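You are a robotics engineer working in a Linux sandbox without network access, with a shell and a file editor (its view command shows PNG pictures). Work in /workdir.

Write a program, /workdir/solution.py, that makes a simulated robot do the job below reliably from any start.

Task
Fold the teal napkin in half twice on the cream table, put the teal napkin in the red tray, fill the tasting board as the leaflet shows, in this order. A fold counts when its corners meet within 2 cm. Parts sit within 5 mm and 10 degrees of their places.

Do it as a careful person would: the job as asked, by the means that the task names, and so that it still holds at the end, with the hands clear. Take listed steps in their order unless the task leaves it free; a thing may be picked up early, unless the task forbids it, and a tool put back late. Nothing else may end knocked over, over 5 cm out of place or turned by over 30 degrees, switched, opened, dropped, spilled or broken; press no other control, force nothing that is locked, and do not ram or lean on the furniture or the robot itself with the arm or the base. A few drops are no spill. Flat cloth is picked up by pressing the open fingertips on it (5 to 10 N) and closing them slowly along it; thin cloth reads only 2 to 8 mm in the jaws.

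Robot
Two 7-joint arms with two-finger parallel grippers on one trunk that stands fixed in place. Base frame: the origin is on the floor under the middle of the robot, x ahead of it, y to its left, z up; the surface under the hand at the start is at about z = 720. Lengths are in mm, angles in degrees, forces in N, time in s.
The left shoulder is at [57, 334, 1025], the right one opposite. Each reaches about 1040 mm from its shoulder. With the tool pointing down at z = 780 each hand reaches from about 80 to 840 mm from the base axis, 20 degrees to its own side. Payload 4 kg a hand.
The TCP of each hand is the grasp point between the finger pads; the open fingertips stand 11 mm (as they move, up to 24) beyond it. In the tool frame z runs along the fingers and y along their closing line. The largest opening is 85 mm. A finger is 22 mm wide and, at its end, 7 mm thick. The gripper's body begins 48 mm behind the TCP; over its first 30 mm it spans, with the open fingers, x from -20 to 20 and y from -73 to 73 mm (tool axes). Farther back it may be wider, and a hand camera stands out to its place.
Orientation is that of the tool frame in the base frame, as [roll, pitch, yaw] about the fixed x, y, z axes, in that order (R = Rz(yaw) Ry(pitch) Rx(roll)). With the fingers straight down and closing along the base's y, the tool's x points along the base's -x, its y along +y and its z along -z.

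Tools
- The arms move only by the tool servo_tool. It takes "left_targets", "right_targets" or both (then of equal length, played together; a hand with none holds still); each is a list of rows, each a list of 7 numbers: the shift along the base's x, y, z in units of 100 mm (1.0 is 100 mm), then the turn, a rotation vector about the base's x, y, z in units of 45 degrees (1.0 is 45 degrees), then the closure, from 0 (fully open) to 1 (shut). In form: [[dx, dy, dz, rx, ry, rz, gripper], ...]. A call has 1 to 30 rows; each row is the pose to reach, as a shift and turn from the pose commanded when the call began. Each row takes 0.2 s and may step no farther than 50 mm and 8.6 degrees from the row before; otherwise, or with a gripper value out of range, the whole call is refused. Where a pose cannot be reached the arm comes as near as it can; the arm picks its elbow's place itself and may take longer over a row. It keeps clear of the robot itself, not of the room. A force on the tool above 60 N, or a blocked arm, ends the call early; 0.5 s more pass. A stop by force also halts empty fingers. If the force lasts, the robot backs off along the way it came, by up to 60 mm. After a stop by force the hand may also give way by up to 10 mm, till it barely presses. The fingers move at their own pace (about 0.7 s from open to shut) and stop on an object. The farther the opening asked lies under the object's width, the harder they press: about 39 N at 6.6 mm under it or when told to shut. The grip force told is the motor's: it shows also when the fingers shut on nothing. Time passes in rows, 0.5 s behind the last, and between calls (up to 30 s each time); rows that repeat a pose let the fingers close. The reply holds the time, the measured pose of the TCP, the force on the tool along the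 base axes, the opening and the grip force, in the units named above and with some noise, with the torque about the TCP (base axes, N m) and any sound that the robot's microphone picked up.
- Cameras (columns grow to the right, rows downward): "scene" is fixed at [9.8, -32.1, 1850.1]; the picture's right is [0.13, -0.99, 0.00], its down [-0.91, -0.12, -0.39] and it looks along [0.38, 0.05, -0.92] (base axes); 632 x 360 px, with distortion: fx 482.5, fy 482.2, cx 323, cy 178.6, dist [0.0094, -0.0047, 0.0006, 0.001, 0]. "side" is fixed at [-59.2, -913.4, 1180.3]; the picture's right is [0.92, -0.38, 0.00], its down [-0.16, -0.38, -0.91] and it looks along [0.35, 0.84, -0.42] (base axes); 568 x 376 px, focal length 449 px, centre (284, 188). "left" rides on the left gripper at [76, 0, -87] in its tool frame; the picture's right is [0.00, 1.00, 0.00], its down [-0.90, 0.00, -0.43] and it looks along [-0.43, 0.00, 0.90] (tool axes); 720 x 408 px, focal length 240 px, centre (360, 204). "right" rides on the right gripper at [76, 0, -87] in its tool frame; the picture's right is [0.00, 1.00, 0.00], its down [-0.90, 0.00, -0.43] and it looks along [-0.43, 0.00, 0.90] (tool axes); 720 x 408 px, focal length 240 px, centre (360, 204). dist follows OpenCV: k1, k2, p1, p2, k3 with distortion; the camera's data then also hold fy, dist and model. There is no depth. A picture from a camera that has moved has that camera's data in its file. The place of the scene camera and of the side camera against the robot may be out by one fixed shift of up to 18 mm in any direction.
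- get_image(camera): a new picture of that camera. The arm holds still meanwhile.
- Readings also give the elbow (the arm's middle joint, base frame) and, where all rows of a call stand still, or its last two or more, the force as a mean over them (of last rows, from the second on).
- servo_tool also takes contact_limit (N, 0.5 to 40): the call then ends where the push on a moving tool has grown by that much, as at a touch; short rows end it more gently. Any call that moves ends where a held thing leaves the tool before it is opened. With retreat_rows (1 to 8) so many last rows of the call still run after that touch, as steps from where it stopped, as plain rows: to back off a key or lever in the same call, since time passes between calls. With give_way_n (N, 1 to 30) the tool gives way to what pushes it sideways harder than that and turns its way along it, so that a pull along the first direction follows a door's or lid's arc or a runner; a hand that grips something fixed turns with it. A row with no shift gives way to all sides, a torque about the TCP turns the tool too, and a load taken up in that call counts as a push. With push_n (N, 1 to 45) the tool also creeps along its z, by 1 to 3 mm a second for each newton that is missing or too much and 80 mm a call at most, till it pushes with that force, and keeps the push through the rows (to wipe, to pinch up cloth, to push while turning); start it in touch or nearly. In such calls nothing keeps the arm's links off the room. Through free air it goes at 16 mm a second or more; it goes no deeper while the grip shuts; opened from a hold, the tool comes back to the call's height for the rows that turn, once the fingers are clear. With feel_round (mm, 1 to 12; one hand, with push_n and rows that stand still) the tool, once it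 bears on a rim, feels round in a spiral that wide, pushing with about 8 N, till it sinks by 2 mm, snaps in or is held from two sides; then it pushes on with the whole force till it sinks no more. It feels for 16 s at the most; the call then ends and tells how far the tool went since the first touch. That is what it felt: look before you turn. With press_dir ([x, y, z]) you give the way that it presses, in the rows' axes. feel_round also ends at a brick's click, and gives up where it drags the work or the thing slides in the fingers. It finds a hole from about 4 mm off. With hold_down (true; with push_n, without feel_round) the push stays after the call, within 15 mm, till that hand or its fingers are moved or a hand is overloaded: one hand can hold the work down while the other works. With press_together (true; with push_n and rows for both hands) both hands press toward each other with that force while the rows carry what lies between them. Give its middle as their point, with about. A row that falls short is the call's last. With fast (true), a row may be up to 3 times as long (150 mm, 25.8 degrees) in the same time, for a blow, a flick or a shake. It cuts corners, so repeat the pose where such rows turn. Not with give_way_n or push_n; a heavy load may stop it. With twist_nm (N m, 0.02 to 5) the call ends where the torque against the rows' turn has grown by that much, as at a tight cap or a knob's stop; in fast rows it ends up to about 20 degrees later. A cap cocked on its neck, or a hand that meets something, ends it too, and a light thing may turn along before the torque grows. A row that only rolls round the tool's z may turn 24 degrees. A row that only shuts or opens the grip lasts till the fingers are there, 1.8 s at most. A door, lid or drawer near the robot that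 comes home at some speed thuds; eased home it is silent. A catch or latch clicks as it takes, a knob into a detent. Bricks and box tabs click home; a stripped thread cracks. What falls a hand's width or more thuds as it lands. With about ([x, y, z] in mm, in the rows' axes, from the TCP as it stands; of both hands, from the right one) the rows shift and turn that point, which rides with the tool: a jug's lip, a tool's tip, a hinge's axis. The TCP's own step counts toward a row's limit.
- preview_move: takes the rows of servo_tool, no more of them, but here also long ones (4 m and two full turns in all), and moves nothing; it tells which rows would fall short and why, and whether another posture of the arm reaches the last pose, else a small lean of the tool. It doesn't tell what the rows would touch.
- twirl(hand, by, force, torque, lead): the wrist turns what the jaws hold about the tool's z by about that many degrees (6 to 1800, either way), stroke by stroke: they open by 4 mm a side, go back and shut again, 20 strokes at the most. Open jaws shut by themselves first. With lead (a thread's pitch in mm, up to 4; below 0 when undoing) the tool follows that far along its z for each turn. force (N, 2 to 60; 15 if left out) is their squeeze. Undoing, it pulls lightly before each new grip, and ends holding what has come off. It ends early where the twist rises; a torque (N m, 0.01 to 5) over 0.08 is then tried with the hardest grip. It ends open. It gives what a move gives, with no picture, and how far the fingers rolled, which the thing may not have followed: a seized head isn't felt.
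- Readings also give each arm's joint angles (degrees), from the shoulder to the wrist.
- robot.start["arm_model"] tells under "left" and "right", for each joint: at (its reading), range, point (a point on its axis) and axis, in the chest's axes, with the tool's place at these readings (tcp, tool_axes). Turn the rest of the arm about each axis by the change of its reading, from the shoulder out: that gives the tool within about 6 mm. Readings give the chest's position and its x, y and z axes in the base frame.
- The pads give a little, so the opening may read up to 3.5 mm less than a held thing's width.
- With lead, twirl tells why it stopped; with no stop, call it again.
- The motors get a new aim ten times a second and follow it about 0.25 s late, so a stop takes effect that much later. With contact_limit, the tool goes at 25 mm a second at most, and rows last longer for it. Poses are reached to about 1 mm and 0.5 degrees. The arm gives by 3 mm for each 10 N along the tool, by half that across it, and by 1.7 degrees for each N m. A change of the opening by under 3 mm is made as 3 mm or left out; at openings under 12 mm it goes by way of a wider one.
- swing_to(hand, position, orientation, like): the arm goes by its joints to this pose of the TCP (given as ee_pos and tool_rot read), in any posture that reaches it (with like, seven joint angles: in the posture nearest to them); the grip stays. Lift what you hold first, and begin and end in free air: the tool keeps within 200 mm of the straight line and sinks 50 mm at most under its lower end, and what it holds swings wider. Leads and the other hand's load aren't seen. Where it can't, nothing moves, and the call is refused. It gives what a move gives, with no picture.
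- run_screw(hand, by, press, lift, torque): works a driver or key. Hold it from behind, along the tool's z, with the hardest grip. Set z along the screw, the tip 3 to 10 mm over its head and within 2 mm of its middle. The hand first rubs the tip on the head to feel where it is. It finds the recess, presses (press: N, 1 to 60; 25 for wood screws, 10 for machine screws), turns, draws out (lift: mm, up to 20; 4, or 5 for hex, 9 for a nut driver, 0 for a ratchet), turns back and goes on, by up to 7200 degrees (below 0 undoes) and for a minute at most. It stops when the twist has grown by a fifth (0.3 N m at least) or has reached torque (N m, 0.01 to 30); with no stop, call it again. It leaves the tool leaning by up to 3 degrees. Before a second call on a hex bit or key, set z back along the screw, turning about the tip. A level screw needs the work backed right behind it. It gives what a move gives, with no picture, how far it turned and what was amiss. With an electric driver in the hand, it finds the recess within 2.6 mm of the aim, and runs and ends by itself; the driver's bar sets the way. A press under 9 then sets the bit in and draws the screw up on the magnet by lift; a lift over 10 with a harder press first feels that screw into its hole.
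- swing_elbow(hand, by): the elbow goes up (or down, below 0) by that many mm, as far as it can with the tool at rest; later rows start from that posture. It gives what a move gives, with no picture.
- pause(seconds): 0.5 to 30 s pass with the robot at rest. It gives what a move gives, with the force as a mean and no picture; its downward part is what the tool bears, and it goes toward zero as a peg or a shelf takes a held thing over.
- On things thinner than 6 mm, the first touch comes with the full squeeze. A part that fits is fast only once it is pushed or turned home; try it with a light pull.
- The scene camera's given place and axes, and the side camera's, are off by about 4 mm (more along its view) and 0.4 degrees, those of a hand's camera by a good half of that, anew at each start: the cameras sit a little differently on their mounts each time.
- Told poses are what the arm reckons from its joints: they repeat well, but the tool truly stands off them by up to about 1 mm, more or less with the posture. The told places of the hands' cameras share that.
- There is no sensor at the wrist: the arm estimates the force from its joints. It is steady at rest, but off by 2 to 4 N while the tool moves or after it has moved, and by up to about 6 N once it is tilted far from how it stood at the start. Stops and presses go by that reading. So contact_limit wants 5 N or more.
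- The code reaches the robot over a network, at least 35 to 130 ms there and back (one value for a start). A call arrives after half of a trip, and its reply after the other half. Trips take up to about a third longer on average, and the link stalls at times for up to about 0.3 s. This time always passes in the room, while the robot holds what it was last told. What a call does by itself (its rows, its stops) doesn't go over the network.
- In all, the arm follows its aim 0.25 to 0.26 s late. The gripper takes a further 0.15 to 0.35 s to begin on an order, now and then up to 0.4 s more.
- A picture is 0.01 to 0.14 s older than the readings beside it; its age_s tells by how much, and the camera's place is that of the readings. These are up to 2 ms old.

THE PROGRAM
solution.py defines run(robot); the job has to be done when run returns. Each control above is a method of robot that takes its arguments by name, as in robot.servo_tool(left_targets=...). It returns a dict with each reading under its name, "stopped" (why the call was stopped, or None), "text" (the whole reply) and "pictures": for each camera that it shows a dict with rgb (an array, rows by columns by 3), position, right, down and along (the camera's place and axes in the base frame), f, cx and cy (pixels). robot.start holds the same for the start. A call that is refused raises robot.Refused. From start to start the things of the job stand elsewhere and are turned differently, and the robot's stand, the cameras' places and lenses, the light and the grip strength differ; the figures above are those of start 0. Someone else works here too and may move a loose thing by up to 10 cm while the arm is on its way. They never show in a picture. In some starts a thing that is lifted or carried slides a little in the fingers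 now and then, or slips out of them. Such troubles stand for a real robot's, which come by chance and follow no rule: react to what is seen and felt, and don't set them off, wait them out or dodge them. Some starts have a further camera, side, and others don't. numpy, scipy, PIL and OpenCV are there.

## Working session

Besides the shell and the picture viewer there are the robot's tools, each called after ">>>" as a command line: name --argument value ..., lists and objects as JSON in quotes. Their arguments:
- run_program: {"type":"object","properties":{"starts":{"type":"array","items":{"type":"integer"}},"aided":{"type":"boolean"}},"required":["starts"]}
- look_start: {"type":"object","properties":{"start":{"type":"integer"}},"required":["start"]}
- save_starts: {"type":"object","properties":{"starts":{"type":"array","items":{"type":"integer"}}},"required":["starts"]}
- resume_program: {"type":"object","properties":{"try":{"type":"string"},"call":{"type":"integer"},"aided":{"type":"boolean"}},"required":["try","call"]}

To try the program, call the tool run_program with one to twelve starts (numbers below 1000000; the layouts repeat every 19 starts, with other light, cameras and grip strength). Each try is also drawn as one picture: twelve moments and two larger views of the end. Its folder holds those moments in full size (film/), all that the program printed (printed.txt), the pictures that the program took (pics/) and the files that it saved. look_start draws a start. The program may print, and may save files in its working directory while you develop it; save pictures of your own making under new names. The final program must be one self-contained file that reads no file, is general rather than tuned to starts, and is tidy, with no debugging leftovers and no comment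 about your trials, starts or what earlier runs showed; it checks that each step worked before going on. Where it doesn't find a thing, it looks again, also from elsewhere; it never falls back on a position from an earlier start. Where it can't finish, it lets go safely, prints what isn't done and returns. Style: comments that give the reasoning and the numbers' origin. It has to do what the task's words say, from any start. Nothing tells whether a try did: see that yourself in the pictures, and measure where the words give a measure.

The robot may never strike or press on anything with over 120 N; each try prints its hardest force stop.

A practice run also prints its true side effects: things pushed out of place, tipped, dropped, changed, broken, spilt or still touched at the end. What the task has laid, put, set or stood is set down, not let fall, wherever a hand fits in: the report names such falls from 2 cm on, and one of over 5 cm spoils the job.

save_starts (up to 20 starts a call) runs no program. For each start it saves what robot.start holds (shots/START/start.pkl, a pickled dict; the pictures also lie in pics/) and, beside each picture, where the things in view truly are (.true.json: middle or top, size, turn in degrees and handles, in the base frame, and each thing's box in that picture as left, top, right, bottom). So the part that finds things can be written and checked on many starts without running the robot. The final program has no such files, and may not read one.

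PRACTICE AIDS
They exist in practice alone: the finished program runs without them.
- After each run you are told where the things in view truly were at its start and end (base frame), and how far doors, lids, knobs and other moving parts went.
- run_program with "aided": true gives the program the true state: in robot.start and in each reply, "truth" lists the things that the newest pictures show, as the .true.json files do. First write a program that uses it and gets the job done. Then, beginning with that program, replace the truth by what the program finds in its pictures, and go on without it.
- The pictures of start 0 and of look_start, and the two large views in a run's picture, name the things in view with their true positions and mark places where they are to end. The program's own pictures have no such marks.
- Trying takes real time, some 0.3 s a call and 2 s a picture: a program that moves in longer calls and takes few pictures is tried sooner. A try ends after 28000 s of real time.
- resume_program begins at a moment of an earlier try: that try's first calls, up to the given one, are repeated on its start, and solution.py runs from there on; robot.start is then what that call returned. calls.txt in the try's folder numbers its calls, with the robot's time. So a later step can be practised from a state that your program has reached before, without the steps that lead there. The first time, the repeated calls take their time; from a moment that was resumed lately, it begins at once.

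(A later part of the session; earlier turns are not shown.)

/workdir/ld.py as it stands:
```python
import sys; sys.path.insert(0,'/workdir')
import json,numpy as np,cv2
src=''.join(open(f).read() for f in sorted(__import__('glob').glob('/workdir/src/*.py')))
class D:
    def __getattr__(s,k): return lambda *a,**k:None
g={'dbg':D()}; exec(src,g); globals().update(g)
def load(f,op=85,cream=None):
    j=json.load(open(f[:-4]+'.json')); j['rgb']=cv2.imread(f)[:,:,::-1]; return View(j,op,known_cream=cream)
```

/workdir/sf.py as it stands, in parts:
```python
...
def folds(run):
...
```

```bash
cd /workdir; cat fs.py; cat pk.py; ls runs | tail -30; cat runs/074_start3862/log.txt | cut -c1-220 | head -150
```

```text
"""fs.py RUN starts: compact story of the folds"""
import sys,re,ast,numpy as np,itertools
run=sys.argv[1]
import glob
starts=sys.argv[2:] or sorted([d.split('start')[-1] for d in glob.glob(f'runs/{run}_start*')],key=int)
for s in starts:
    out=[]; on=False; L=open(f'runs/{run}_start{s}/log.txt').read().split('\n'); n=0
    for i,l in enumerate(L):
        if l.startswith('FLAT'): on=True; out.append('\n  F'+l.split()[1].split('.')[0]); n=0
        if not on: continue
        m=re.match(r'\s*([\d.]+) #\d+ (\w+) (\[\[.*\]\]) d .* top ([\d.]+)',l)
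        if m:
            o=np.array(ast.literal_eval(m[3])); D=sorted(np.linalg.norm(o[a]-o[b]) for a,b in itertools.combinations(range(4),2))
            v=f'{D[-1]:.0f}' if D[-1]<120 else (f'{D[0]:.0f},{D[1]:.0f}' if D[1]<120 else 'flat')
            z=''
            if m[2]=='hang': z='z'+'/'.join(str(k) for k in o[:,2]-o[:,2].min())
            if m[2]=='pinched' and D[1]<120: z='L%.0f/%.0f'%tuple(d for d in (np.linalg.norm(o[a]-o[(a+1)%4]) for a in range(4)) if d>120)
            if m[2]=='look':
                r=re.search(r'\[\s*([\d.]+)\s+([\d.]+)\s*\]',L[i+1]); z=f'[{float(r[1]):.0f}x{float(r[2]):.0f}]t{int(float(m[4]))-720}' if r else ''
            if m[2] in('stage','open'): z='L%.0f/%.0f'%tuple(d for d in (np.linalg.norm(o[a]-o[(a+1)%4]) for a in range(4)) if d>120)
            if m[2] not in('dipped','staged','END','scored','ironed') and v!='flat': out.append(f'{m[2][:4]} {v}{z}')
            if m[2]=='dragged' and D[-1]>120: out.append('\n   ')
        elif re.match(r'\s+(pinched|again|lifted|score|l \d)',l): out.append(re.sub(r'\s+',' ',l.strip()).replace('pinched ','P').replace('again ','A').replace('lifted ','U').replace('l ','').replace(' r ','|'))
        elif l.startswith(('SETB','GIVE','STOP','TEXT')): out.append(l[:60])
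        elif l.startswith('DONE folding'): out.append('\n   ')
        elif 'pinch right' in l: out.append('p'+l.split(' w ')[1].split()[0])
    print(s,*out)
"""pictures of logged tags: pk.py RUN TAG[,TAG] [-n LAST] starts... -> prints files"""
import sys,re,glob
def files(run,s,tags):
    d=f'runs/{run}_start{s}'; calls=[l.split() for l in open(d+'/calls.txt')]
    pics=[f for f in sorted(glob.glob(d+'/pics/*.png'),key=lambda f:int(f.split('/')[-1].split('_')[0])) if '/000_' not in f]
    gi=[c for c in calls if c[-1]=='get_image']; off=len(gi)-len(pics); out=[]
    for l in open(d+'/log.txt'):
        m=re.match(r'\s*([\d.]+) (?:#\d+ )?(\w+)',l)
        if m and m[2] in tags:
            cand=[i for i,c in enumerate(gi) if float(c[1])<float(m[1])+0.8]
            out.append(pics[cand[-1]-off])
    return out
if __name__=='__main__':
    a=sys.argv[3:]; n=None
    if '-n' in a: i=a.index('-n'); n=int(a[i+1]); del a[i:i+2]
    for s in a:
        f=files(sys.argv[1],s,sys.argv[2].split(','))
        print(*(f[-n:] if n else f))
071_start1958
071_start1959
071_start1960
071_start1961
072_start0
072_start19
073_start1962
073_start1963
073_start1964
073_start1965
073_start1966
073_start1967
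073_start1968
073_start1969
073_start1970
073_start1971
073_start1972
073_start1973
074_start3862
074_start3863
074_start3864
074_start3865
074_start3866
074_start3867
074_start3868
074_start3869
074_start3870
074_start3871
074_start3872
074_start3873
  found table 0.68 [550. -55.] err [-5.2 -4.6] 0.0
  found leaflet 0.81 [746. 361.]
  found board 0.93 [380. 269.] err [ 0.  -5.6] 0.2
  found rack 0.97 [592. 282.] err [-3.4 -0.1] -0.4
  found tray 0.96 [ 422. -356.] err [ 1.2 -0.3] 0.5
  found tray 0.97 [ 423. -358.] err [ 1.7 -1.7] 0.5
  found tray 0.96 [ 423. -355.] err [1.7 1.4] 0.2
lens right [-0.  -1.5 -0.4] 2 0.0
  found tray 9.00 [ 423. -356.] err [ 1.7 -0.1] 0.2
  found board 0.95 [381. 277.] err [0.9 1.6] 0.0
  found board 0.89 [382. 275.] err [2.2 0.2] 0.4
lens left [-1.   1.1 -2.9] 8 0.2
  found board 9.00 [380. 274.] err [-0.  -0.7] 0.0
  found vanilla 0.83 [494. 396.] err [-0.8 -0.8] 
  found strawberry 0.73 [421.  82.] err [-1.7 -3.4] 
  found chocolate 0.59 [510. 249.] err [ 3.2 -2.3] 
spot [450. -70.]
  found tray 0.96 [ 422. -357.] err [ 1.2 -1. ] 0.4
  found tray 0.97 [ 422. -467.] err [ 0.2 -1.6] 0.4
DONE the whole job 76.9 13:52:21
  found strawberry 0.88 [422.  84.] err [-0.8 -0.8] 
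82.2 #36 AIM strawberry taster [-0.1 -0.3]
   86.9 gripped foot [423.1  84.7 720. ] true [423  85 720] tilt 0 yaw -47.0 w 48.3 18.1 F [1. 1. 2.]
   94.2 above foot [419.9 464.8 725.7] to mouth [0.1 0.4 5.7] true [420 465 726] tilt 0 yaw -42.0 w 48.3 18.1 F [1. 2. 0.]
   95.9 lowered foot [419.8 464.5 719.9] to mouth [-0.   0.1 -0.1] true [420 464 720] tilt 0 yaw -42.0 w 48.3 18.2 F [0. 1. 1.]
   99.3 released true [420 464 720] tilt 0 yaw -42.0 w 64.0 0.1 F [ 1.  1. -1.]
DONE clearing the table 99.3 13:52:46
106.1 #50 look [[556, -10, 721], [589, -93, 721], [606, -191, 728], [436, -125, 723]] d 89 100 182 166 x 188 156 top 782.0 open 0.23
    area 0.21 True [207.  160.2] [([555.0, -15.0], 79, [59.0, 53.0], 1), ([437.0, -127.0], 107, [34.0, 29.0], 2), ([600.0, -199.0], 97, [33.0, 44.0], 3), ([605.0, -40.0], 102, [53.0, 74.0], 2)]
  pinch right [564.5 -28.7 747.7] -68 [0. 0.] op 34.0 w 1.9 39.8
129.9 #60 hang [[445, 19, 1160], [381, 13, 934], [455, 123, 770], [403, 80, 900]] d 235 211 146 270 x 404 78 top 1166.0 open 0.13
141.3 #64 fan [[445, -426, 782], [425, -259, 721], [461, 3, 721], [418, -179, 721]] d 179 264 187 256 x 434 80 top 788.0 open 0.44
    area 0.50 True [452.8 169.6] [([461.0, 1.0], 84, [109.0, 109.0], 2, 415), ([435.0, -472.0], 27, [69.0, 123.0], 3, 83)]
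  pinch left [512.4 -67.6 743.2] 227 [0. 0.] op 46.0 w 1.9 40.0
  hem 1 [109. 109.] span 323
160.1 #72 hang [[207, -294, 1029], [181, -107, 789], [209, 68, 961], [195, -63, 839]] d 305 247 180 299 x 368 68 top 1036.0 open 0.23
174.0 #77 tent [[577, -294, 745], [333, -122, 721], [540, 109, 721], [401, -63, 721]] d 299 310 221 291 x 405 90 top 751.0 open 0.56
    area 0.56 True [312.  299.1] [([581.0, 67.0], 90, [57.0, 19.0], 0, 346), ([539.0, 106.0], 90, [274.0, 57.0], 1, 387), ([332.0, -124.0], 102, [174.0, 144.0], 2, 288), ([578.0, -285.0], 63, [49.0, 188.0], 2, 20)]
  pinch left [ 366.4 -121.2  743.3] 188 [0. 0.] op 46.0 w 1.6 39.8
  flat False -1.0
193.8 #87 hang [[664, -220, 1043], [662, 81, 1022], [708, 95, 776], [701, -213, 777]] d 302 251 308 269 x 415 385 top 1050.0 open 0.16
199.7 #89 trailed [[297, -220, 737], [295, 82, 725], [588, 104, 721], [591, -211, 723]] d 302 294 315 294 x 436 416 top 744.0 open 0.87
226.8 #101 look [[301, -218, 723], [286, 78, 721], [589, 103, 721], [593, -210, 723]] d 296 304 313 292 x 431 421 top 731.0 open 0.93
    area 0.94 True [310.3 308.6] [([287.0, 74.0], 97, [292.0, 299.0], 1), ([302.0, -220.0], 99, [286.0, 83.0], 3), ([590.0, -210.0], 93, [303.0, 228.0], 3), ([586.0, 99.0], 90, [298.0, 307.0], 1)]
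248.0 #111 pulled [[306, -230, 722], [286, 79, 721], [598, 89, 721], [613, -226, 723]] d 310 312 315 307 x 432 447 top 728.0 open 0.99
257.8 #116 look [[305, -229, 723], [286, 79, 721], [598, 88, 721], [605, -222, 723]] d 309 312 310 300 x 432 439 top 728.0 open 0.98
    area 0.98 True [312.6 312.4] [([287.0, 75.0], 97, [302.0, 306.0], 2), ([306.0, -230.0], 102, [294.0, 74.0], 2), ([603.0, -222.0], 92, [305.0, 295.0], 3), ([594.0, 85.0], 90, [304.0, 305.0], 1)]
FLAT 257.8 13:59:30
  score l 85.1/0 r 1.9/40
270.1 #121 scored [[313, -227, 722], [294, 80, 721], [607, 74, 721], [619, -197, 723]] d 308 313 271 307 x 421 427 top 736.0 open 0.93
274.8 #124 ironed [[310, -227, 723], [292, 80, 721], [602, 83, 721], [613, -216, 723]] d 308 310 299 303 x 426 437 top 732.0 open 0.96
  score l 85.1/0 r 1.9/40
283.0 #129 scored [[314, -228, 721], [299, 79, 721], [611, 75, 721], [620, -191, 723]] d 307 312 266 308 x 424 419 top 736.0 open 0.93
288.2 #132 ironed [[314, -228, 722], [298, 79, 721], [610, 75, 721], [617, -208, 723]] d 307 312 283 304 x 424 429 top 736.0 open 0.94
  score l 85.1/0 r 1.9/40
297.3 #137 scored [[301, -210, 721], [289, 61, 721], [601, 84, 721], [610, -214, 723]] d 271 313 298 309 x 420 423 top 736.0 open 0.93
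301.2 #140 ironed [[313, -230, 722], [290, 69, 721], [602, 84, 721], [613, -214, 723]] d 300 312 298 300 x 427 429 top 732.0 open 0.95
306.1 #142 look [[313, -230, 722], [290, 69, 721], [602, 84, 721], [613, -214, 723]] d 300 312 298 300 x 427 429 top 732.0 open 0.95
    area 0.95 True [313.  304.1] [([291.0, 65.0], 97, [293.0, 306.0], 2), ([314.0, -232.0], 99, [294.0, 93.0], 3), ([610.0, -214.0], 93, [291.0, 295.0], 3), ([598.0, 80.0], 90, [304.0, 292.0], 2)]
  pinched l 1.9/40 r 1.9/40
319.9 #147 pinched [[335, -237, 721], [311, 73, 721], [584, 91, 721], [593, -223, 723]] d 311 274 314 258 x 412 409 top 743.0 open 0.87
  lifted l 1.9/40 r 1.9/40
326.2 #150 hang [[199, -225, 770], [210, 82, 767], [214, 87, 758], [223, -221, 761]] d 307 11 308 26 x 313 303 top 914.0 open 0.14
   l 1.9/40 r 1.9/40
331.9 #153 dipped [[183, -225, 611], [197, 82, 609], [199, 87, 599], [216, -221, 602]] d 307 11 308 34 x 313 304 top 755.0 open 0.14
337.4 #155 dragged [[394, -225, 722], [392, 85, 722], [388, 90, 721], [389, -224, 721]] d 310 6 314 5 x 315 309 top 748.0 open 0.49
349.9 #161 look [[394, -225, 723], [391, 85, 722], [388, 90, 721], [389, -224, 721]] d 310 6 314 5 x 315 309 top 728.0 open 0.51
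    area 0.49 True [310.2 159.9] [([542.0, 82.0], 91, [152.0, 300.0], 2), ([390.0, 85.0], 91, [303.0, 152.0], 1), ([391.0, -224.0], 96, [148.0, 303.0], 3), ([541.0, -218.0], 96, [301.0, 144.0], 1)]
  CHECK first [310.2 159.9]
366.9 #169 creased [[392, -225, 722], [391, 85, 722], [388, 89, 721], [388, -224, 721]] d 310 5 313 4 x 314 309 top 727.0 open 0.51
379.1 #176 look [[600, -147, 722], [294, -138, 722], [289, -141, 721], [599, -151, 721]] d 306 6 310 4 x 311 305 top 727.0 open 0.5
    area 0.49 True [157.2 308.2] [([299.0, 13.0], 90, [152.0, 305.0], 2), ([293.0, -139.0], 90, [302.0, 152.0], 1), ([598.0, -149.0], 96, [147.0, 302.0], 3), ([604.0, 0.0], 94, [305.0, 144.0], 1)]
  pinched l 1.9/40 r 6.1/11
    wad l 1.9/40 r 6.1/11
    again l 1.9/40 r 4.0/9
    wad l 1.9/40 r 4.0/9
    again l 1.9/40 r 3.5/13
  pinched l 2.4/40 r 11.2/40
    wad l 2.4/40 r 11.2/40
    again l 2.4/40 r 11.2/40
    wad l 2.4/40 r 11.2/40
    again l 2.4/40 r 11.2/40
    wad l 2.4/40 r 11.2/40
    again l 2.4/40 r 11.2/36
  pinched l 2.4/40 r 11.2/40
    wad l 2.4/40 r 11.2/40
    again l 2.4/40 r 11.2/40
    wad l 2.4/40 r 11.2/40
    again l 2.4/40 r 11.2/40
    wad l 2.4/40 r 11.2/40
    again l 2.4/39 r 11.2/37
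457.4 #201 stage [[578, -148, 723], [319, -137, 722], [309, -136, 721], [583, -148, 721]] d 259 10 274 5 x 269 264 top 748.0 open 0.43
457.4 #202 pinched [[578, -148, 723], [319, -137, 722], [309, -136, 721], [583, -148, 721]] d 259 10 274 5 x 269 264 top 748.0 open 0.43
  lifted l 2.4/40 r 11.2/37
463.9 #205 hang [[236, -133, 758], [215, -144, 777], [232, -41, 719], [250, -60, 722]] d 30 119 26 83 x 100 106 top 920.0 open 0.1
   l 2.4/40 r 11.2/37
469.7 #208 dipped [[221, -133, 600], [201, -145, 619], [212, -45, 561], [232, -57, 569]] d 30 116 25 83 x 97 106 top 762.0 open 0.1
474.6 #210 dragged [[342, -142, 721], [357, -143, 723], [302, -49, 724], [302, -64, 727]] d 15 109 15 88 x 101 96 top 756.0 open 0.27
494.0 #218 look [[342, -142, 721], [356, -143, 723], [302, -49, 724], [302, -64, 727]] d 14 108 15 88 x 101 96 top 748.0 open 0.28
    area 0.27 True [162.8 195.6] [([353.0, 18.0], 109, [87.0, 54.0], 0), ([305.0, -66.0], 114, [45.0, 23.0], 1), ([345.0, -141.0], 100, [150.0, 53.0], 2), ([495.0, -153.0], 82, [148.0, 109.0], 2), ([500.0, -5.0], 106, [1
  CHECK second [195.6 162.8]
SETBACK the corners of the second fold do not meet
500.4 #221 look [[342, -142, 721], [356, -143, 723], [302, -49, 724], [302, -64, 727]] d 14 108 15 88 x 101 96 top 748.0 open 0.28
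    area 0.27 True [163.3 196.3] [([352.0, 18.0], 111, [87.0, 74.0], 0), ([305.0, -67.0], 122, [44.0, 19.0], 1), ([343.0, -142.0], 99, [150.0, 54.0], 3), ([495.0, -155.0], 83, [148.0, 148.0], 3), ([501.0, -5.0], 103, [13
  pinch right [ 357.3 -129.7  744.9] -137 [0. 0.] op 34.0 w 0.0 31.7
    wad l 85.1/0 r 2.9/7
    again l 85.1/0 r 2.4/27
  pinch right [ 359.9 -122.5  743.8] -139 [ 0. -0.] op 44.0 w 2.4 27.1
  pinch right [ 357.  -132.9  745.1] -142 [-0.  0.] op 36.0 w 1.6 39.9
549.7 #248 hang [[436, 50, 861], [445, 20, 1159], [471, 9, 882], [445, 84, 743]] d 300 278 160 123 x 58 421 top 1159.0 open 0.15
561.1 #252 fan [[418, -188, 722], [445, -420, 785], [452, -215, 724], [471, -3, 729]] d 242 214 213 193 x 43 422 top 786.0 open 0.56
    area 0.64 True [458.4 198.5] [([471.0, -2.0], 93, [169.0, 129.0], 3, 408), ([439.0, -480.0], 63, [84.0, 136.0], 16, 93)]
  pinch left [532.6 -87.  743.1] 224 [0. 0.] op 46.0 w 1.9 37.2
  hem 1 [169. 129.] span 308
580.2 #260 hang [[166, -28, 856], [207, -278, 1032], [196, -116, 778], [182, 70, 939]] d 308 301 246 129 x 121 361 top 1036.0 open 0.24
594.2 #265 tent [[421, -30, 721], [576, -277, 748], [319, -140, 721], [504, 114, 727]] d 293 292 314 166 x 150 398 top 749.0 open 0.62
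    area 0.64 True [315.6 282.6] [([592.0, 54.0], 104, [37.0, 178.0], 1, 318), ([504.0, 116.0], 90, [313.0, 94.0], 2, 387), ([320.0, -141.0], 89, [239.0, 313.0], 2, 283), ([577.0, -270.0], 75, [28.0, 68.0], 5, 19)]
  pinch right [ 354.1 -132.9  743. ] -168 [-0. -0.] op 46.0 w 1.9 39.5
  pinch left [488.4  79.9 743.1] 104 [ 0. -0.] op 46.0 w 1.6 40.4
  flat True -1.0
634.0 #283 hang [[689, 66, 750], [731, -240, 770], [672, -223, 1042], [657, 68, 1041]] d 310 279 291 293 x 411 417 top 1047.0 open 0.13
639.7 #285 trailed [[595, 95, 725], [604, -222, 724], [310, -223, 738], [294, 69, 743]] d 317 294 292 303 x 427 426 top 743.0 open 0.9
661.3 #296 look [[595, 95, 726], [603, -220, 724], [296, -219, 724], [289, 74, 727]] d 315 307 293 307 x 434 430 top 730.0 open 0.95
    area 0.96 True [307.8 310.8] [([293.0, 73.0], 96, [49.0, 302.0], 0), ([297.0, -217.0], 95, [301.0, 291.0], 2), ([600.0, -219.0], 88, [310.0, 298.0], 2), ([592.0, 92.0], 90, [299.0, 308.0], 1)]
FLAT 661.3 14:16:15
  score l 85.1/0 r 1.9/31
673.2 #301 scored [[606, 79, 726], [619, -195, 724], [306, -224, 724], [294, 78, 726]] d 274 314 302 312 x 426 424 top 738.0 open 0.93
678.8 #304 ironed [[597, 96, 727], [613, -212, 724], [304, -224, 725], [293, 77, 726]] d 308 309 301 305 x 434 431 top 730.0 open 0.96
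  score l 85.1/0 r 6.4/3
695.7 #309 scored [[608, 84, 726], [622, -188, 725], [312, -226, 724], [297, 78, 726]] d 272 312 304 311 x 429 420 top 736.0 open 0.92
699.4 #312 ironed [[607, 86, 727], [619, -205, 724], [309, -225, 725], [297, 78, 726]] d 291 311 303 310 x 431 429 top 736.0 open 0.94
  score l 85.1/0 r 1.9/40
708.8 #317 scored [[594, 94, 726], [606, -211, 724], [292, -206, 723], [285, 61, 726]] d 305 314 267 311 x 426 421 top 737.0 open 0.91
713.4 #320 ironed [[595, 94, 727], [606, -211, 724], [292, -206, 721], [289, 74, 726]] d 305 314 280 307 x 426 426 top 736.0 open 0.92
718.3 #322 look [[595, 94, 727], [606, -211, 724], [292, -206, 721], [289, 74, 726]] d 305 314 280 307 x 426 426 top 736.0 open 0.92
    area 0.93 True [312.4 300.1] [([293.0, 72.0], 95, [262.0, 302.0], 0), ([294.0, -205.0], 88, [74.0, 84.0], 3), ([602.0, -209.0], 89, [299.0, 298.0], 2), ([592.0, 91.0], 89, [302.0, 297.0], 1)]
LIMIT
```

```bash
cd /workdir; cat > sg.py <<'E'
import sys,numpy as np,itertools
from sf import folds
for run in sys.argv[1:]:
    for d,s,(nt,nb,fb,ft) in folds(run):
        A,P,H,E=s['A'],s['P'],s['H'],s['E']; f=lambda v:'(%3d,%3d)'%tuple(v[:2]); n=np.linalg.norm
        D=max(n(E[a]-E[b]) for a,b in itertools.combinations(range(4),2))
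        mid=(min(A[nt,0],A[nb,0])+max(A[ft,0],A[fb,0]))/2
        R=P.copy(); R[[nt,nb],0]-=mid; R[[ft,fb],0]=mid-R[[ft,fb],0]
        Dp=max(n((R[a]-R[b])[:2]) for a,b in itertools.combinations(range(4),2))
        h=lambda v:'(%3d,%3d)'%(v[2],v[1])
        print(d[5:8],d[14:].ljust(4),'P nt',f(R[nt]-R[fb]),'nb',f(R[nb]-R[fb]),'ft',f(R[ft]-R[fb]),'Dp %3d'%Dp,'| H nt',h(H[nt]-H[fb]),'nb',h(H[nb]-H[fb]),'ft',h(H[ft]-H[fb]),'| E nt',f(E[nt]-E[fb]),'nb',f(E[nb]-E[fb]),'ft',f(E[ft]-E[fb]),'D %3d'%D,len(s['w']))
E
python3 sg.py 063 064 068 069 074; ls exp; cat mesh.py | head -40
```

```text
063 88   P nt (  2, 22) nb ( -3, 20) ft (  2,  5) Dp  22 | H nt (  5, 21) nb ( -6, 18) ft (  1,  4) | E nt ( -8, 36) nb (-12, 22) ft (  2,  2) D  37 6
063 89   P nt ( 62, -8) nb ( 41, -6) ft (  0, -1) Dp  62 | H nt ( 55, -9) nb ( 27, -8) ft (  1,-10) | E nt ( 48, -1) nb ( 28, -2) ft (  2, -2) D  48 3
063 90   P nt ( 14,  4) nb ( -3, 10) ft (  0,  0) Dp  18 | H nt ( 23, -3) nb ( -2,  2) ft ( -5,  4) | E nt ( 18,-11) nb ( -3, -3) ft ( -1, -1) D  22 4
063 91   P nt ( 20, 10) nb (  4, 12) ft (  1,  1) Dp  22 | H nt ( 17,-11) nb ( -5, -8) ft (  3, -4) | E nt ( 13,-16) nb ( -3,-13) ft (116, -3) D 119 4
063 92   P nt ( 17, -7) nb (  1, -8) ft ( -4, -1) Dp  21 | H nt ( 23,-30) nb ( -3,-24) ft (  0, -6) | E nt ( 10,-29) nb ( -7,-29) ft (  0, -4) D  30 4
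063 93   P nt (  9, 12) nb (  8, 10) ft (  5,  3) Dp  15 | H nt (  6,  1) nb (  3,  2) ft (  6,  2) | E nt (  0,  1) nb ( -2, -1) ft (  6, -2) D   9 3
063 94   P nt ( -3, 29) nb (-35, 39) ft (  7, -6) Dp  61 | H nt (  7, 13) nb (-32, 32) ft (  7, -8) | E nt (  0,  8) nb (-34, 23) ft ( 10,-10) D  55 3
063 95   P nt ( 22, 13) nb (  3, 15) ft (  1, -2) Dp  25 | H nt ( 27, -8) nb (  3, -8) ft (  6,-11) | E nt ( 17, -7) nb (  0, -3) ft (  4, -4) D  19 4
063 96   P nt (  2, 10) nb (  0, 12) ft (  1,  3) Dp  12 | H nt (  8, -4) nb (  2, -3) ft (  5,  0) | E nt (  2, -2) nb (  0,  0) ft (  4,  1) D   5 3
063 97   P nt (  8, 26) nb (-10, 30) ft (  7, -2) Dp  36 | H nt ( 22, -9) nb ( -2, -4) ft ( 10, -9) | E nt ( 14, -7) nb ( -5, -4) ft ( 12, -5) D  19 3
063 99   P nt (  4, 13) nb ( -1, 10) ft (  2, -2) Dp  15 | H nt ( 10, -5) nb (  0, -4) ft (  4, -2) | E nt (  3,  0) nb ( -3, -2) ft (  2, -4) D   6 6
064 3820 P nt ( 21,-26) nb (-22, 16) ft ( 23, -4) Dp  60 | H nt ( 25,-39) nb (-29,  8) ft ( 27,-10) | E nt ( 19,-35) nb (-34,  9) ft ( 25, -8) D  69 6
064 3827 P nt (  1,  3) nb (  6,  5) ft (  0, -2) Dp   9 | H nt ( 18,-12) nb (  7,-11) ft (  4,-10) | E nt ( 10,-24) nb (  8,-17) ft (  7, -7) D  26 7
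064 3832 P nt (  1, 13) nb ( -2, 11) ft (  2, -3) Dp  16 | H nt (  6, -6) nb ( -2, -5) ft (  6, -9) | E nt (  1, -1) nb ( -2, -3) ft (  5, -6) D   8 3
064 3833 P nt ( -2, 12) nb ( -6, 15) ft ( -2, -3) Dp  18 | H nt (  4, -4) nb ( -4,  2) ft ( -2, -5) | E nt ( -1, -2) nb ( -4, -1) ft ( -1, -5) D   7 4
064 3834 P nt (  6, 12) nb (-17, 13) ft ( -1,  0) Dp  23 | H nt ( 11,  1) nb (-18,-13) ft (  1, -6) | E nt (  2,  5) nb (-23,-10) ft ( -1,  1) D  29 6
064 3836 P nt ( 10, 26) nb (  6, 30) ft ( 13,  3) Dp  30 | H nt ( 11,  9) nb (  2,  3) ft ( 22, -3) | E nt (  5, -7) nb ( -1, -4) ft ( 15, -9) D  18 4
064 3841 P nt ( -3, 27) nb ( -7, 26) ft ( 10,  1) Dp  30 | H nt (  9, 10) nb (  0,  4) ft ( 16, -2) | E nt (  1, 10) nb ( -5,  9) ft ( 12, -8) D  24 6
064 3842 P nt (  5, 11) nb (-13, 18) ft ( 13,  6) Dp  28 | H nt ( 13,  5) nb (-26, 23) ft ( 16,  0) | E nt ( -1, 13) nb (-34, 31) ft (  6,  5) D  47 4
068 3850 P nt (  9,  8) nb (  4,  6) ft ( -3,  4) Dp  12 | H nt (  9, -4) nb ( -5, -8) ft ( -1, -3) | E nt (  1,  3) nb ( -8, -1) ft (  3,  5) D  13 2
068 3851 P nt (  7,  9) nb (  3, 14) ft ( -1,  4) Dp  14 | H nt ( 14, -1) nb ( 10,  4) ft (  1,  7) | E nt ( -9,  6) nb (-10,  6) ft ( -1,  3) D  12 3
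068 3852 P nt (  3,  1) nb (  5,  1) ft (  1,  4) Dp   5 | H nt (  6, -1) nb (  1,  5) ft (  5,  4) | E nt ( -1,  1) nb ( -2,  3) ft (  2,  4) D   7 5
068 3853 P nt (  3, 17) nb ( -7, 24) ft ( -4, -1) Dp  25 | H nt (  8, -4) nb (-15, 10) ft ( -3, -6) | E nt ( -6,  0) nb (-23,  9) ft ( -3, -6) D  26 3
068 3854 P nt ( 25,-15) nb ( 28,-13) ft ( 26,-17) Dp  31 | H nt ( 40,-30) nb ( 34,-20) ft ( 38,-23) | E nt ( 30,-26) nb ( 31,-22) ft ( 34,-22) D  40 5
068 3855 P nt (  7, 13) nb ( -1,  3) ft (  3,  0) Dp  14 | H nt ( 16,  8) nb (  4,  0) ft (  6,  1) | E nt (  7,  4) nb (  1, -4) ft (  2,  2) D  18 6
068 3856 P nt ( -3, 18) nb ( -3, 14) ft (  2,  1) Dp  18 | H nt (  4, -6) nb ( -4,-11) ft (  3, -9) | E nt ( -5, 14) nb (-12, 15) ft (  1, -3) D  22 3
068 3857 P nt (  5, 17) nb ( -2, 19) ft ( -1,  0) Dp  19 | H nt (  7, 14) nb (-19, 28) ft (  2, -4) | E nt ( -1, 16) nb (-21, 29) ft (  6, -2) D  41 4
068 3858 P nt (  7, 13) nb ( 10,  7) ft ( 11,  3) Dp  14 | H nt ( 21,-16) nb ( 15,-15) ft ( 21, -9) | E nt ( 14,-18) nb ( 13,-19) ft ( 23,-15) D  27 3
068 3859 P nt ( 10,  0) nb (  6,  3) ft (  3,  1) Dp  10 | H nt (  7,  5) nb ( -6, 19) ft (  4,  5) | E nt (  0,  5) nb (-12, 19) ft (  7,  2) D  27 2
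068 3861 P nt (  7, 34) nb (  2, 42) ft (  1, -2) Dp  44 | H nt ( 18, -8) nb (-11, 14) ft (  3, -2) | E nt (  0,  0) nb (-19, 16) ft (  7, -3) D  32 8
069 100  P nt (  9, 12) nb (  5, 17) ft (  7,  0) Dp  17 | H nt ( 12,  3) nb (  3,  8) ft (  6,  5) | E nt (  5, -1) nb (  2,  3) ft (  4,  2) D   7 1
069 102  P nt (  7, 13) nb (  9, 14) ft (  6,  3) Dp  16 | H nt (  9,  1) nb (  3,  7) ft (  4,  6) | E nt (  1,  3) nb (  1,  5) ft (  3,  4) D   8 3
069 106  P nt (  3, 16) nb ( -7, 16) ft (  1, -1) Dp  18 | H nt ( 47,-55) nb (  4,  0) ft ( 41,-63) | E nt ( 42,-55) nb ( -4, 22) ft ( 44,-70) D 104 5
069 107  P nt (  6, 11) nb (  5,  9) ft (  3,  3) Dp  12 | H nt ( 28,-13) nb ( 18,-15) ft ( 17,-16) | E nt ( 15,-10) nb ( 13,-13) ft ( 17,-12) D  20 1
069 110  P nt (  3, 15) nb (  0, 11) ft (  1,  0) Dp  15 | H nt (  6,  2) nb ( -3, -1) ft (  0,  2) | E nt (  0,  2) nb ( -3, -3) ft (  4, -5) D  10 3
069 111  P nt ( 11, 16) nb ( -2, 12) ft (  0,  1) Dp  19 | H nt ( 21,-11) nb ( -6,  1) ft (  9,-16) | E nt ( 13, -4) nb ( -7,  2) ft ( 11,-10) D  22 3
074 3862 P nt ( 13, 11) nb (  3, 12) ft (  5,  0) Dp  17 | H nt ( 55,-84) nb ( -3, 19) ft ( 36,-73) | E nt ( 54,-79) nb (  0, 15) ft ( 40,-78) D 108 11
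074 3863 P nt ( 15, 19) nb (  4, 24) ft (  4, -2) Dp  26 | H nt ( 55,-85) nb ( -8, 19) ft ( 37,-87) | E nt ( 61,-106) nb ( -1, 10) ft ( 50,-106) D 131 12
074 3864 P nt (  2,  8) nb ( -3,  5) ft (  1, -4) Dp  12 | H nt (  4, -6) nb ( -6, -8) ft ( -3, -5) | E nt ( -1, -3) nb ( -5, -6) ft (  1, -6) D   9 3
074 3865 P nt (  5, 31) nb (  5, 29) ft ( 14,  0) Dp  32 | H nt ( 11,-10) nb ( -1, -7) ft ( 19, -8) | E nt (  3,-19) nb ( -1,-18) ft ( 17,-11) D  20 12
074 3866 P nt ( 12, 24) nb (  1, 28) ft (  8, -1) Dp  29 | H nt ( 23,-15) nb ( -3, -5) ft (  2,  2) | E nt ( 12, -9) nb ( -2, -3) ft (  5,  0) D  17 3
074 3867 P nt (  3, 42) nb (  0, 42) ft ( -2, -1) Dp  43 | H nt (  5, -2) nb ( -4, -1) ft (  0, -3) | E nt (  0,  0) nb ( -4, -1) ft (  3, -6) D   9 2
074 3868 P nt ( 20, -8) nb (  8,  0) ft ( 13, -3) Dp  21 | H nt ( 61,-31) nb (  5,  2) ft ( 19, -2) | E nt ( 36,-21) nb (  0,  5) ft ( 17, -3) D  44 1
074 3870 P nt (  5, 16) nb (  2, 14) ft ( 15, -9) Dp  26 | H nt (  6,  0) nb ( -5,  1) ft ( 16,-16) | E nt ( -1,  0) nb ( -5, -1) ft (  9,-11) D  17 3
074 3871 P nt ( 17,  4) nb (  5, 14) ft (  0,  2) Dp  17 | H nt ( 23,-25) nb (  1,-11) ft (  2, -3) | E nt ( 16,-22) nb (  1, -7) ft (  6, -6) D  27 12
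074 3872 P nt ( 16, 15) nb ( -1, 21) ft (  1, -2) Dp  23 | H nt ( 24,-13) nb (  2, -3) ft (  1,  0) | E nt ( 17,-12) nb (  0, -4) ft (  5, -5) D  21 3
074 3873 P nt ( 16,  4) nb (  1,  9) ft (  0, -3) Dp  17 | H nt ( 24,-16) nb ( -4, -3) ft (  1, -2) | E nt ( 13,-13) nb ( -3, -6) ft (  2, -5) D  18 3
common.py
e1.py
e10.py
e11.py
e12.py
e13.py
e14.py
e15.py
e16.py
e2.py
e3.py
e4.py
e5.py
e6.py
e7.py
e8.py
e9.py
lib.py
old_napkin.txt
p1.py
q.py
r1.py
rel.py
x2.py
from ld import *
import glob,re,json,pk,cv2,numpy as np
prof=[];ims=[]
for d in sorted(glob.glob('runs/06[34]_*')+glob.glob('runs/057_*')+glob.glob('runs/046_*')):
    run,s=d.split('/')[1].split('_start')
    try: fs=pk.files(run,s,['look'])
    except Exception as e: continue
    ls=[l for l in open(d+'/log.txt') if re.match(r'\s*[\d.]+ #\d+ look',l)]
    for f,l in zip(fs,ls):
        c=np.array(json.loads(re.search(r'\[\[.*\]\]',l)[0]),float)
        dd=[np.linalg.norm(c[i]-c[(i+1)%4]) for i in range(4)]
        if min(dd)<300 or 'right' not in f: continue
        v=load(f); u=np.linspace(0,1,621); U,V=np.meshgrid(u,u)
        P=((1-U)*(1-V))[...,None]*c[0]+(U*(1-V))[...,None]*c[1]+(U*V)[...,None]*c[2]+((1-U)*V)[...,None]*c[3]
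        im=v.sample(P,np.log(v.rgb.astype(np.float32).sum(-1)+8)); ims.append(v.sample(P))
        g=cv2.GaussianBlur(im,(0,0),4)
        for a in (g,g.T):
            s_=cv2.blur(a,(1,41)); d2=np.abs(np.diff(s_,2,axis=1))[40:-40].mean(0); prof.append(d2/np.median(d2))
print(len(prof)); p=np.mean(prof,0); p=(p+p[::-1])/2
q=p[40:-40]-cv2.GaussianBlur(p[None],(0,0),30)[0][40:-40]; x=(np.arange(len(p))[40:-40]+1)/620
for n in range(8,33): print(n,round(float(q@np.cos(2*np.pi*n*x)/len(q)*200),2),end=' | ')
cv2.imwrite('view/m.png',np.vstack([np.hstack([cv2.resize(np.clip((i.astype(float)-i.mean((0,1)))*4+128,0,255).astype(np.uint8),(450,450)) for i in ims[k:k+4]]) for k in (0,4)])[...,::-1])
```

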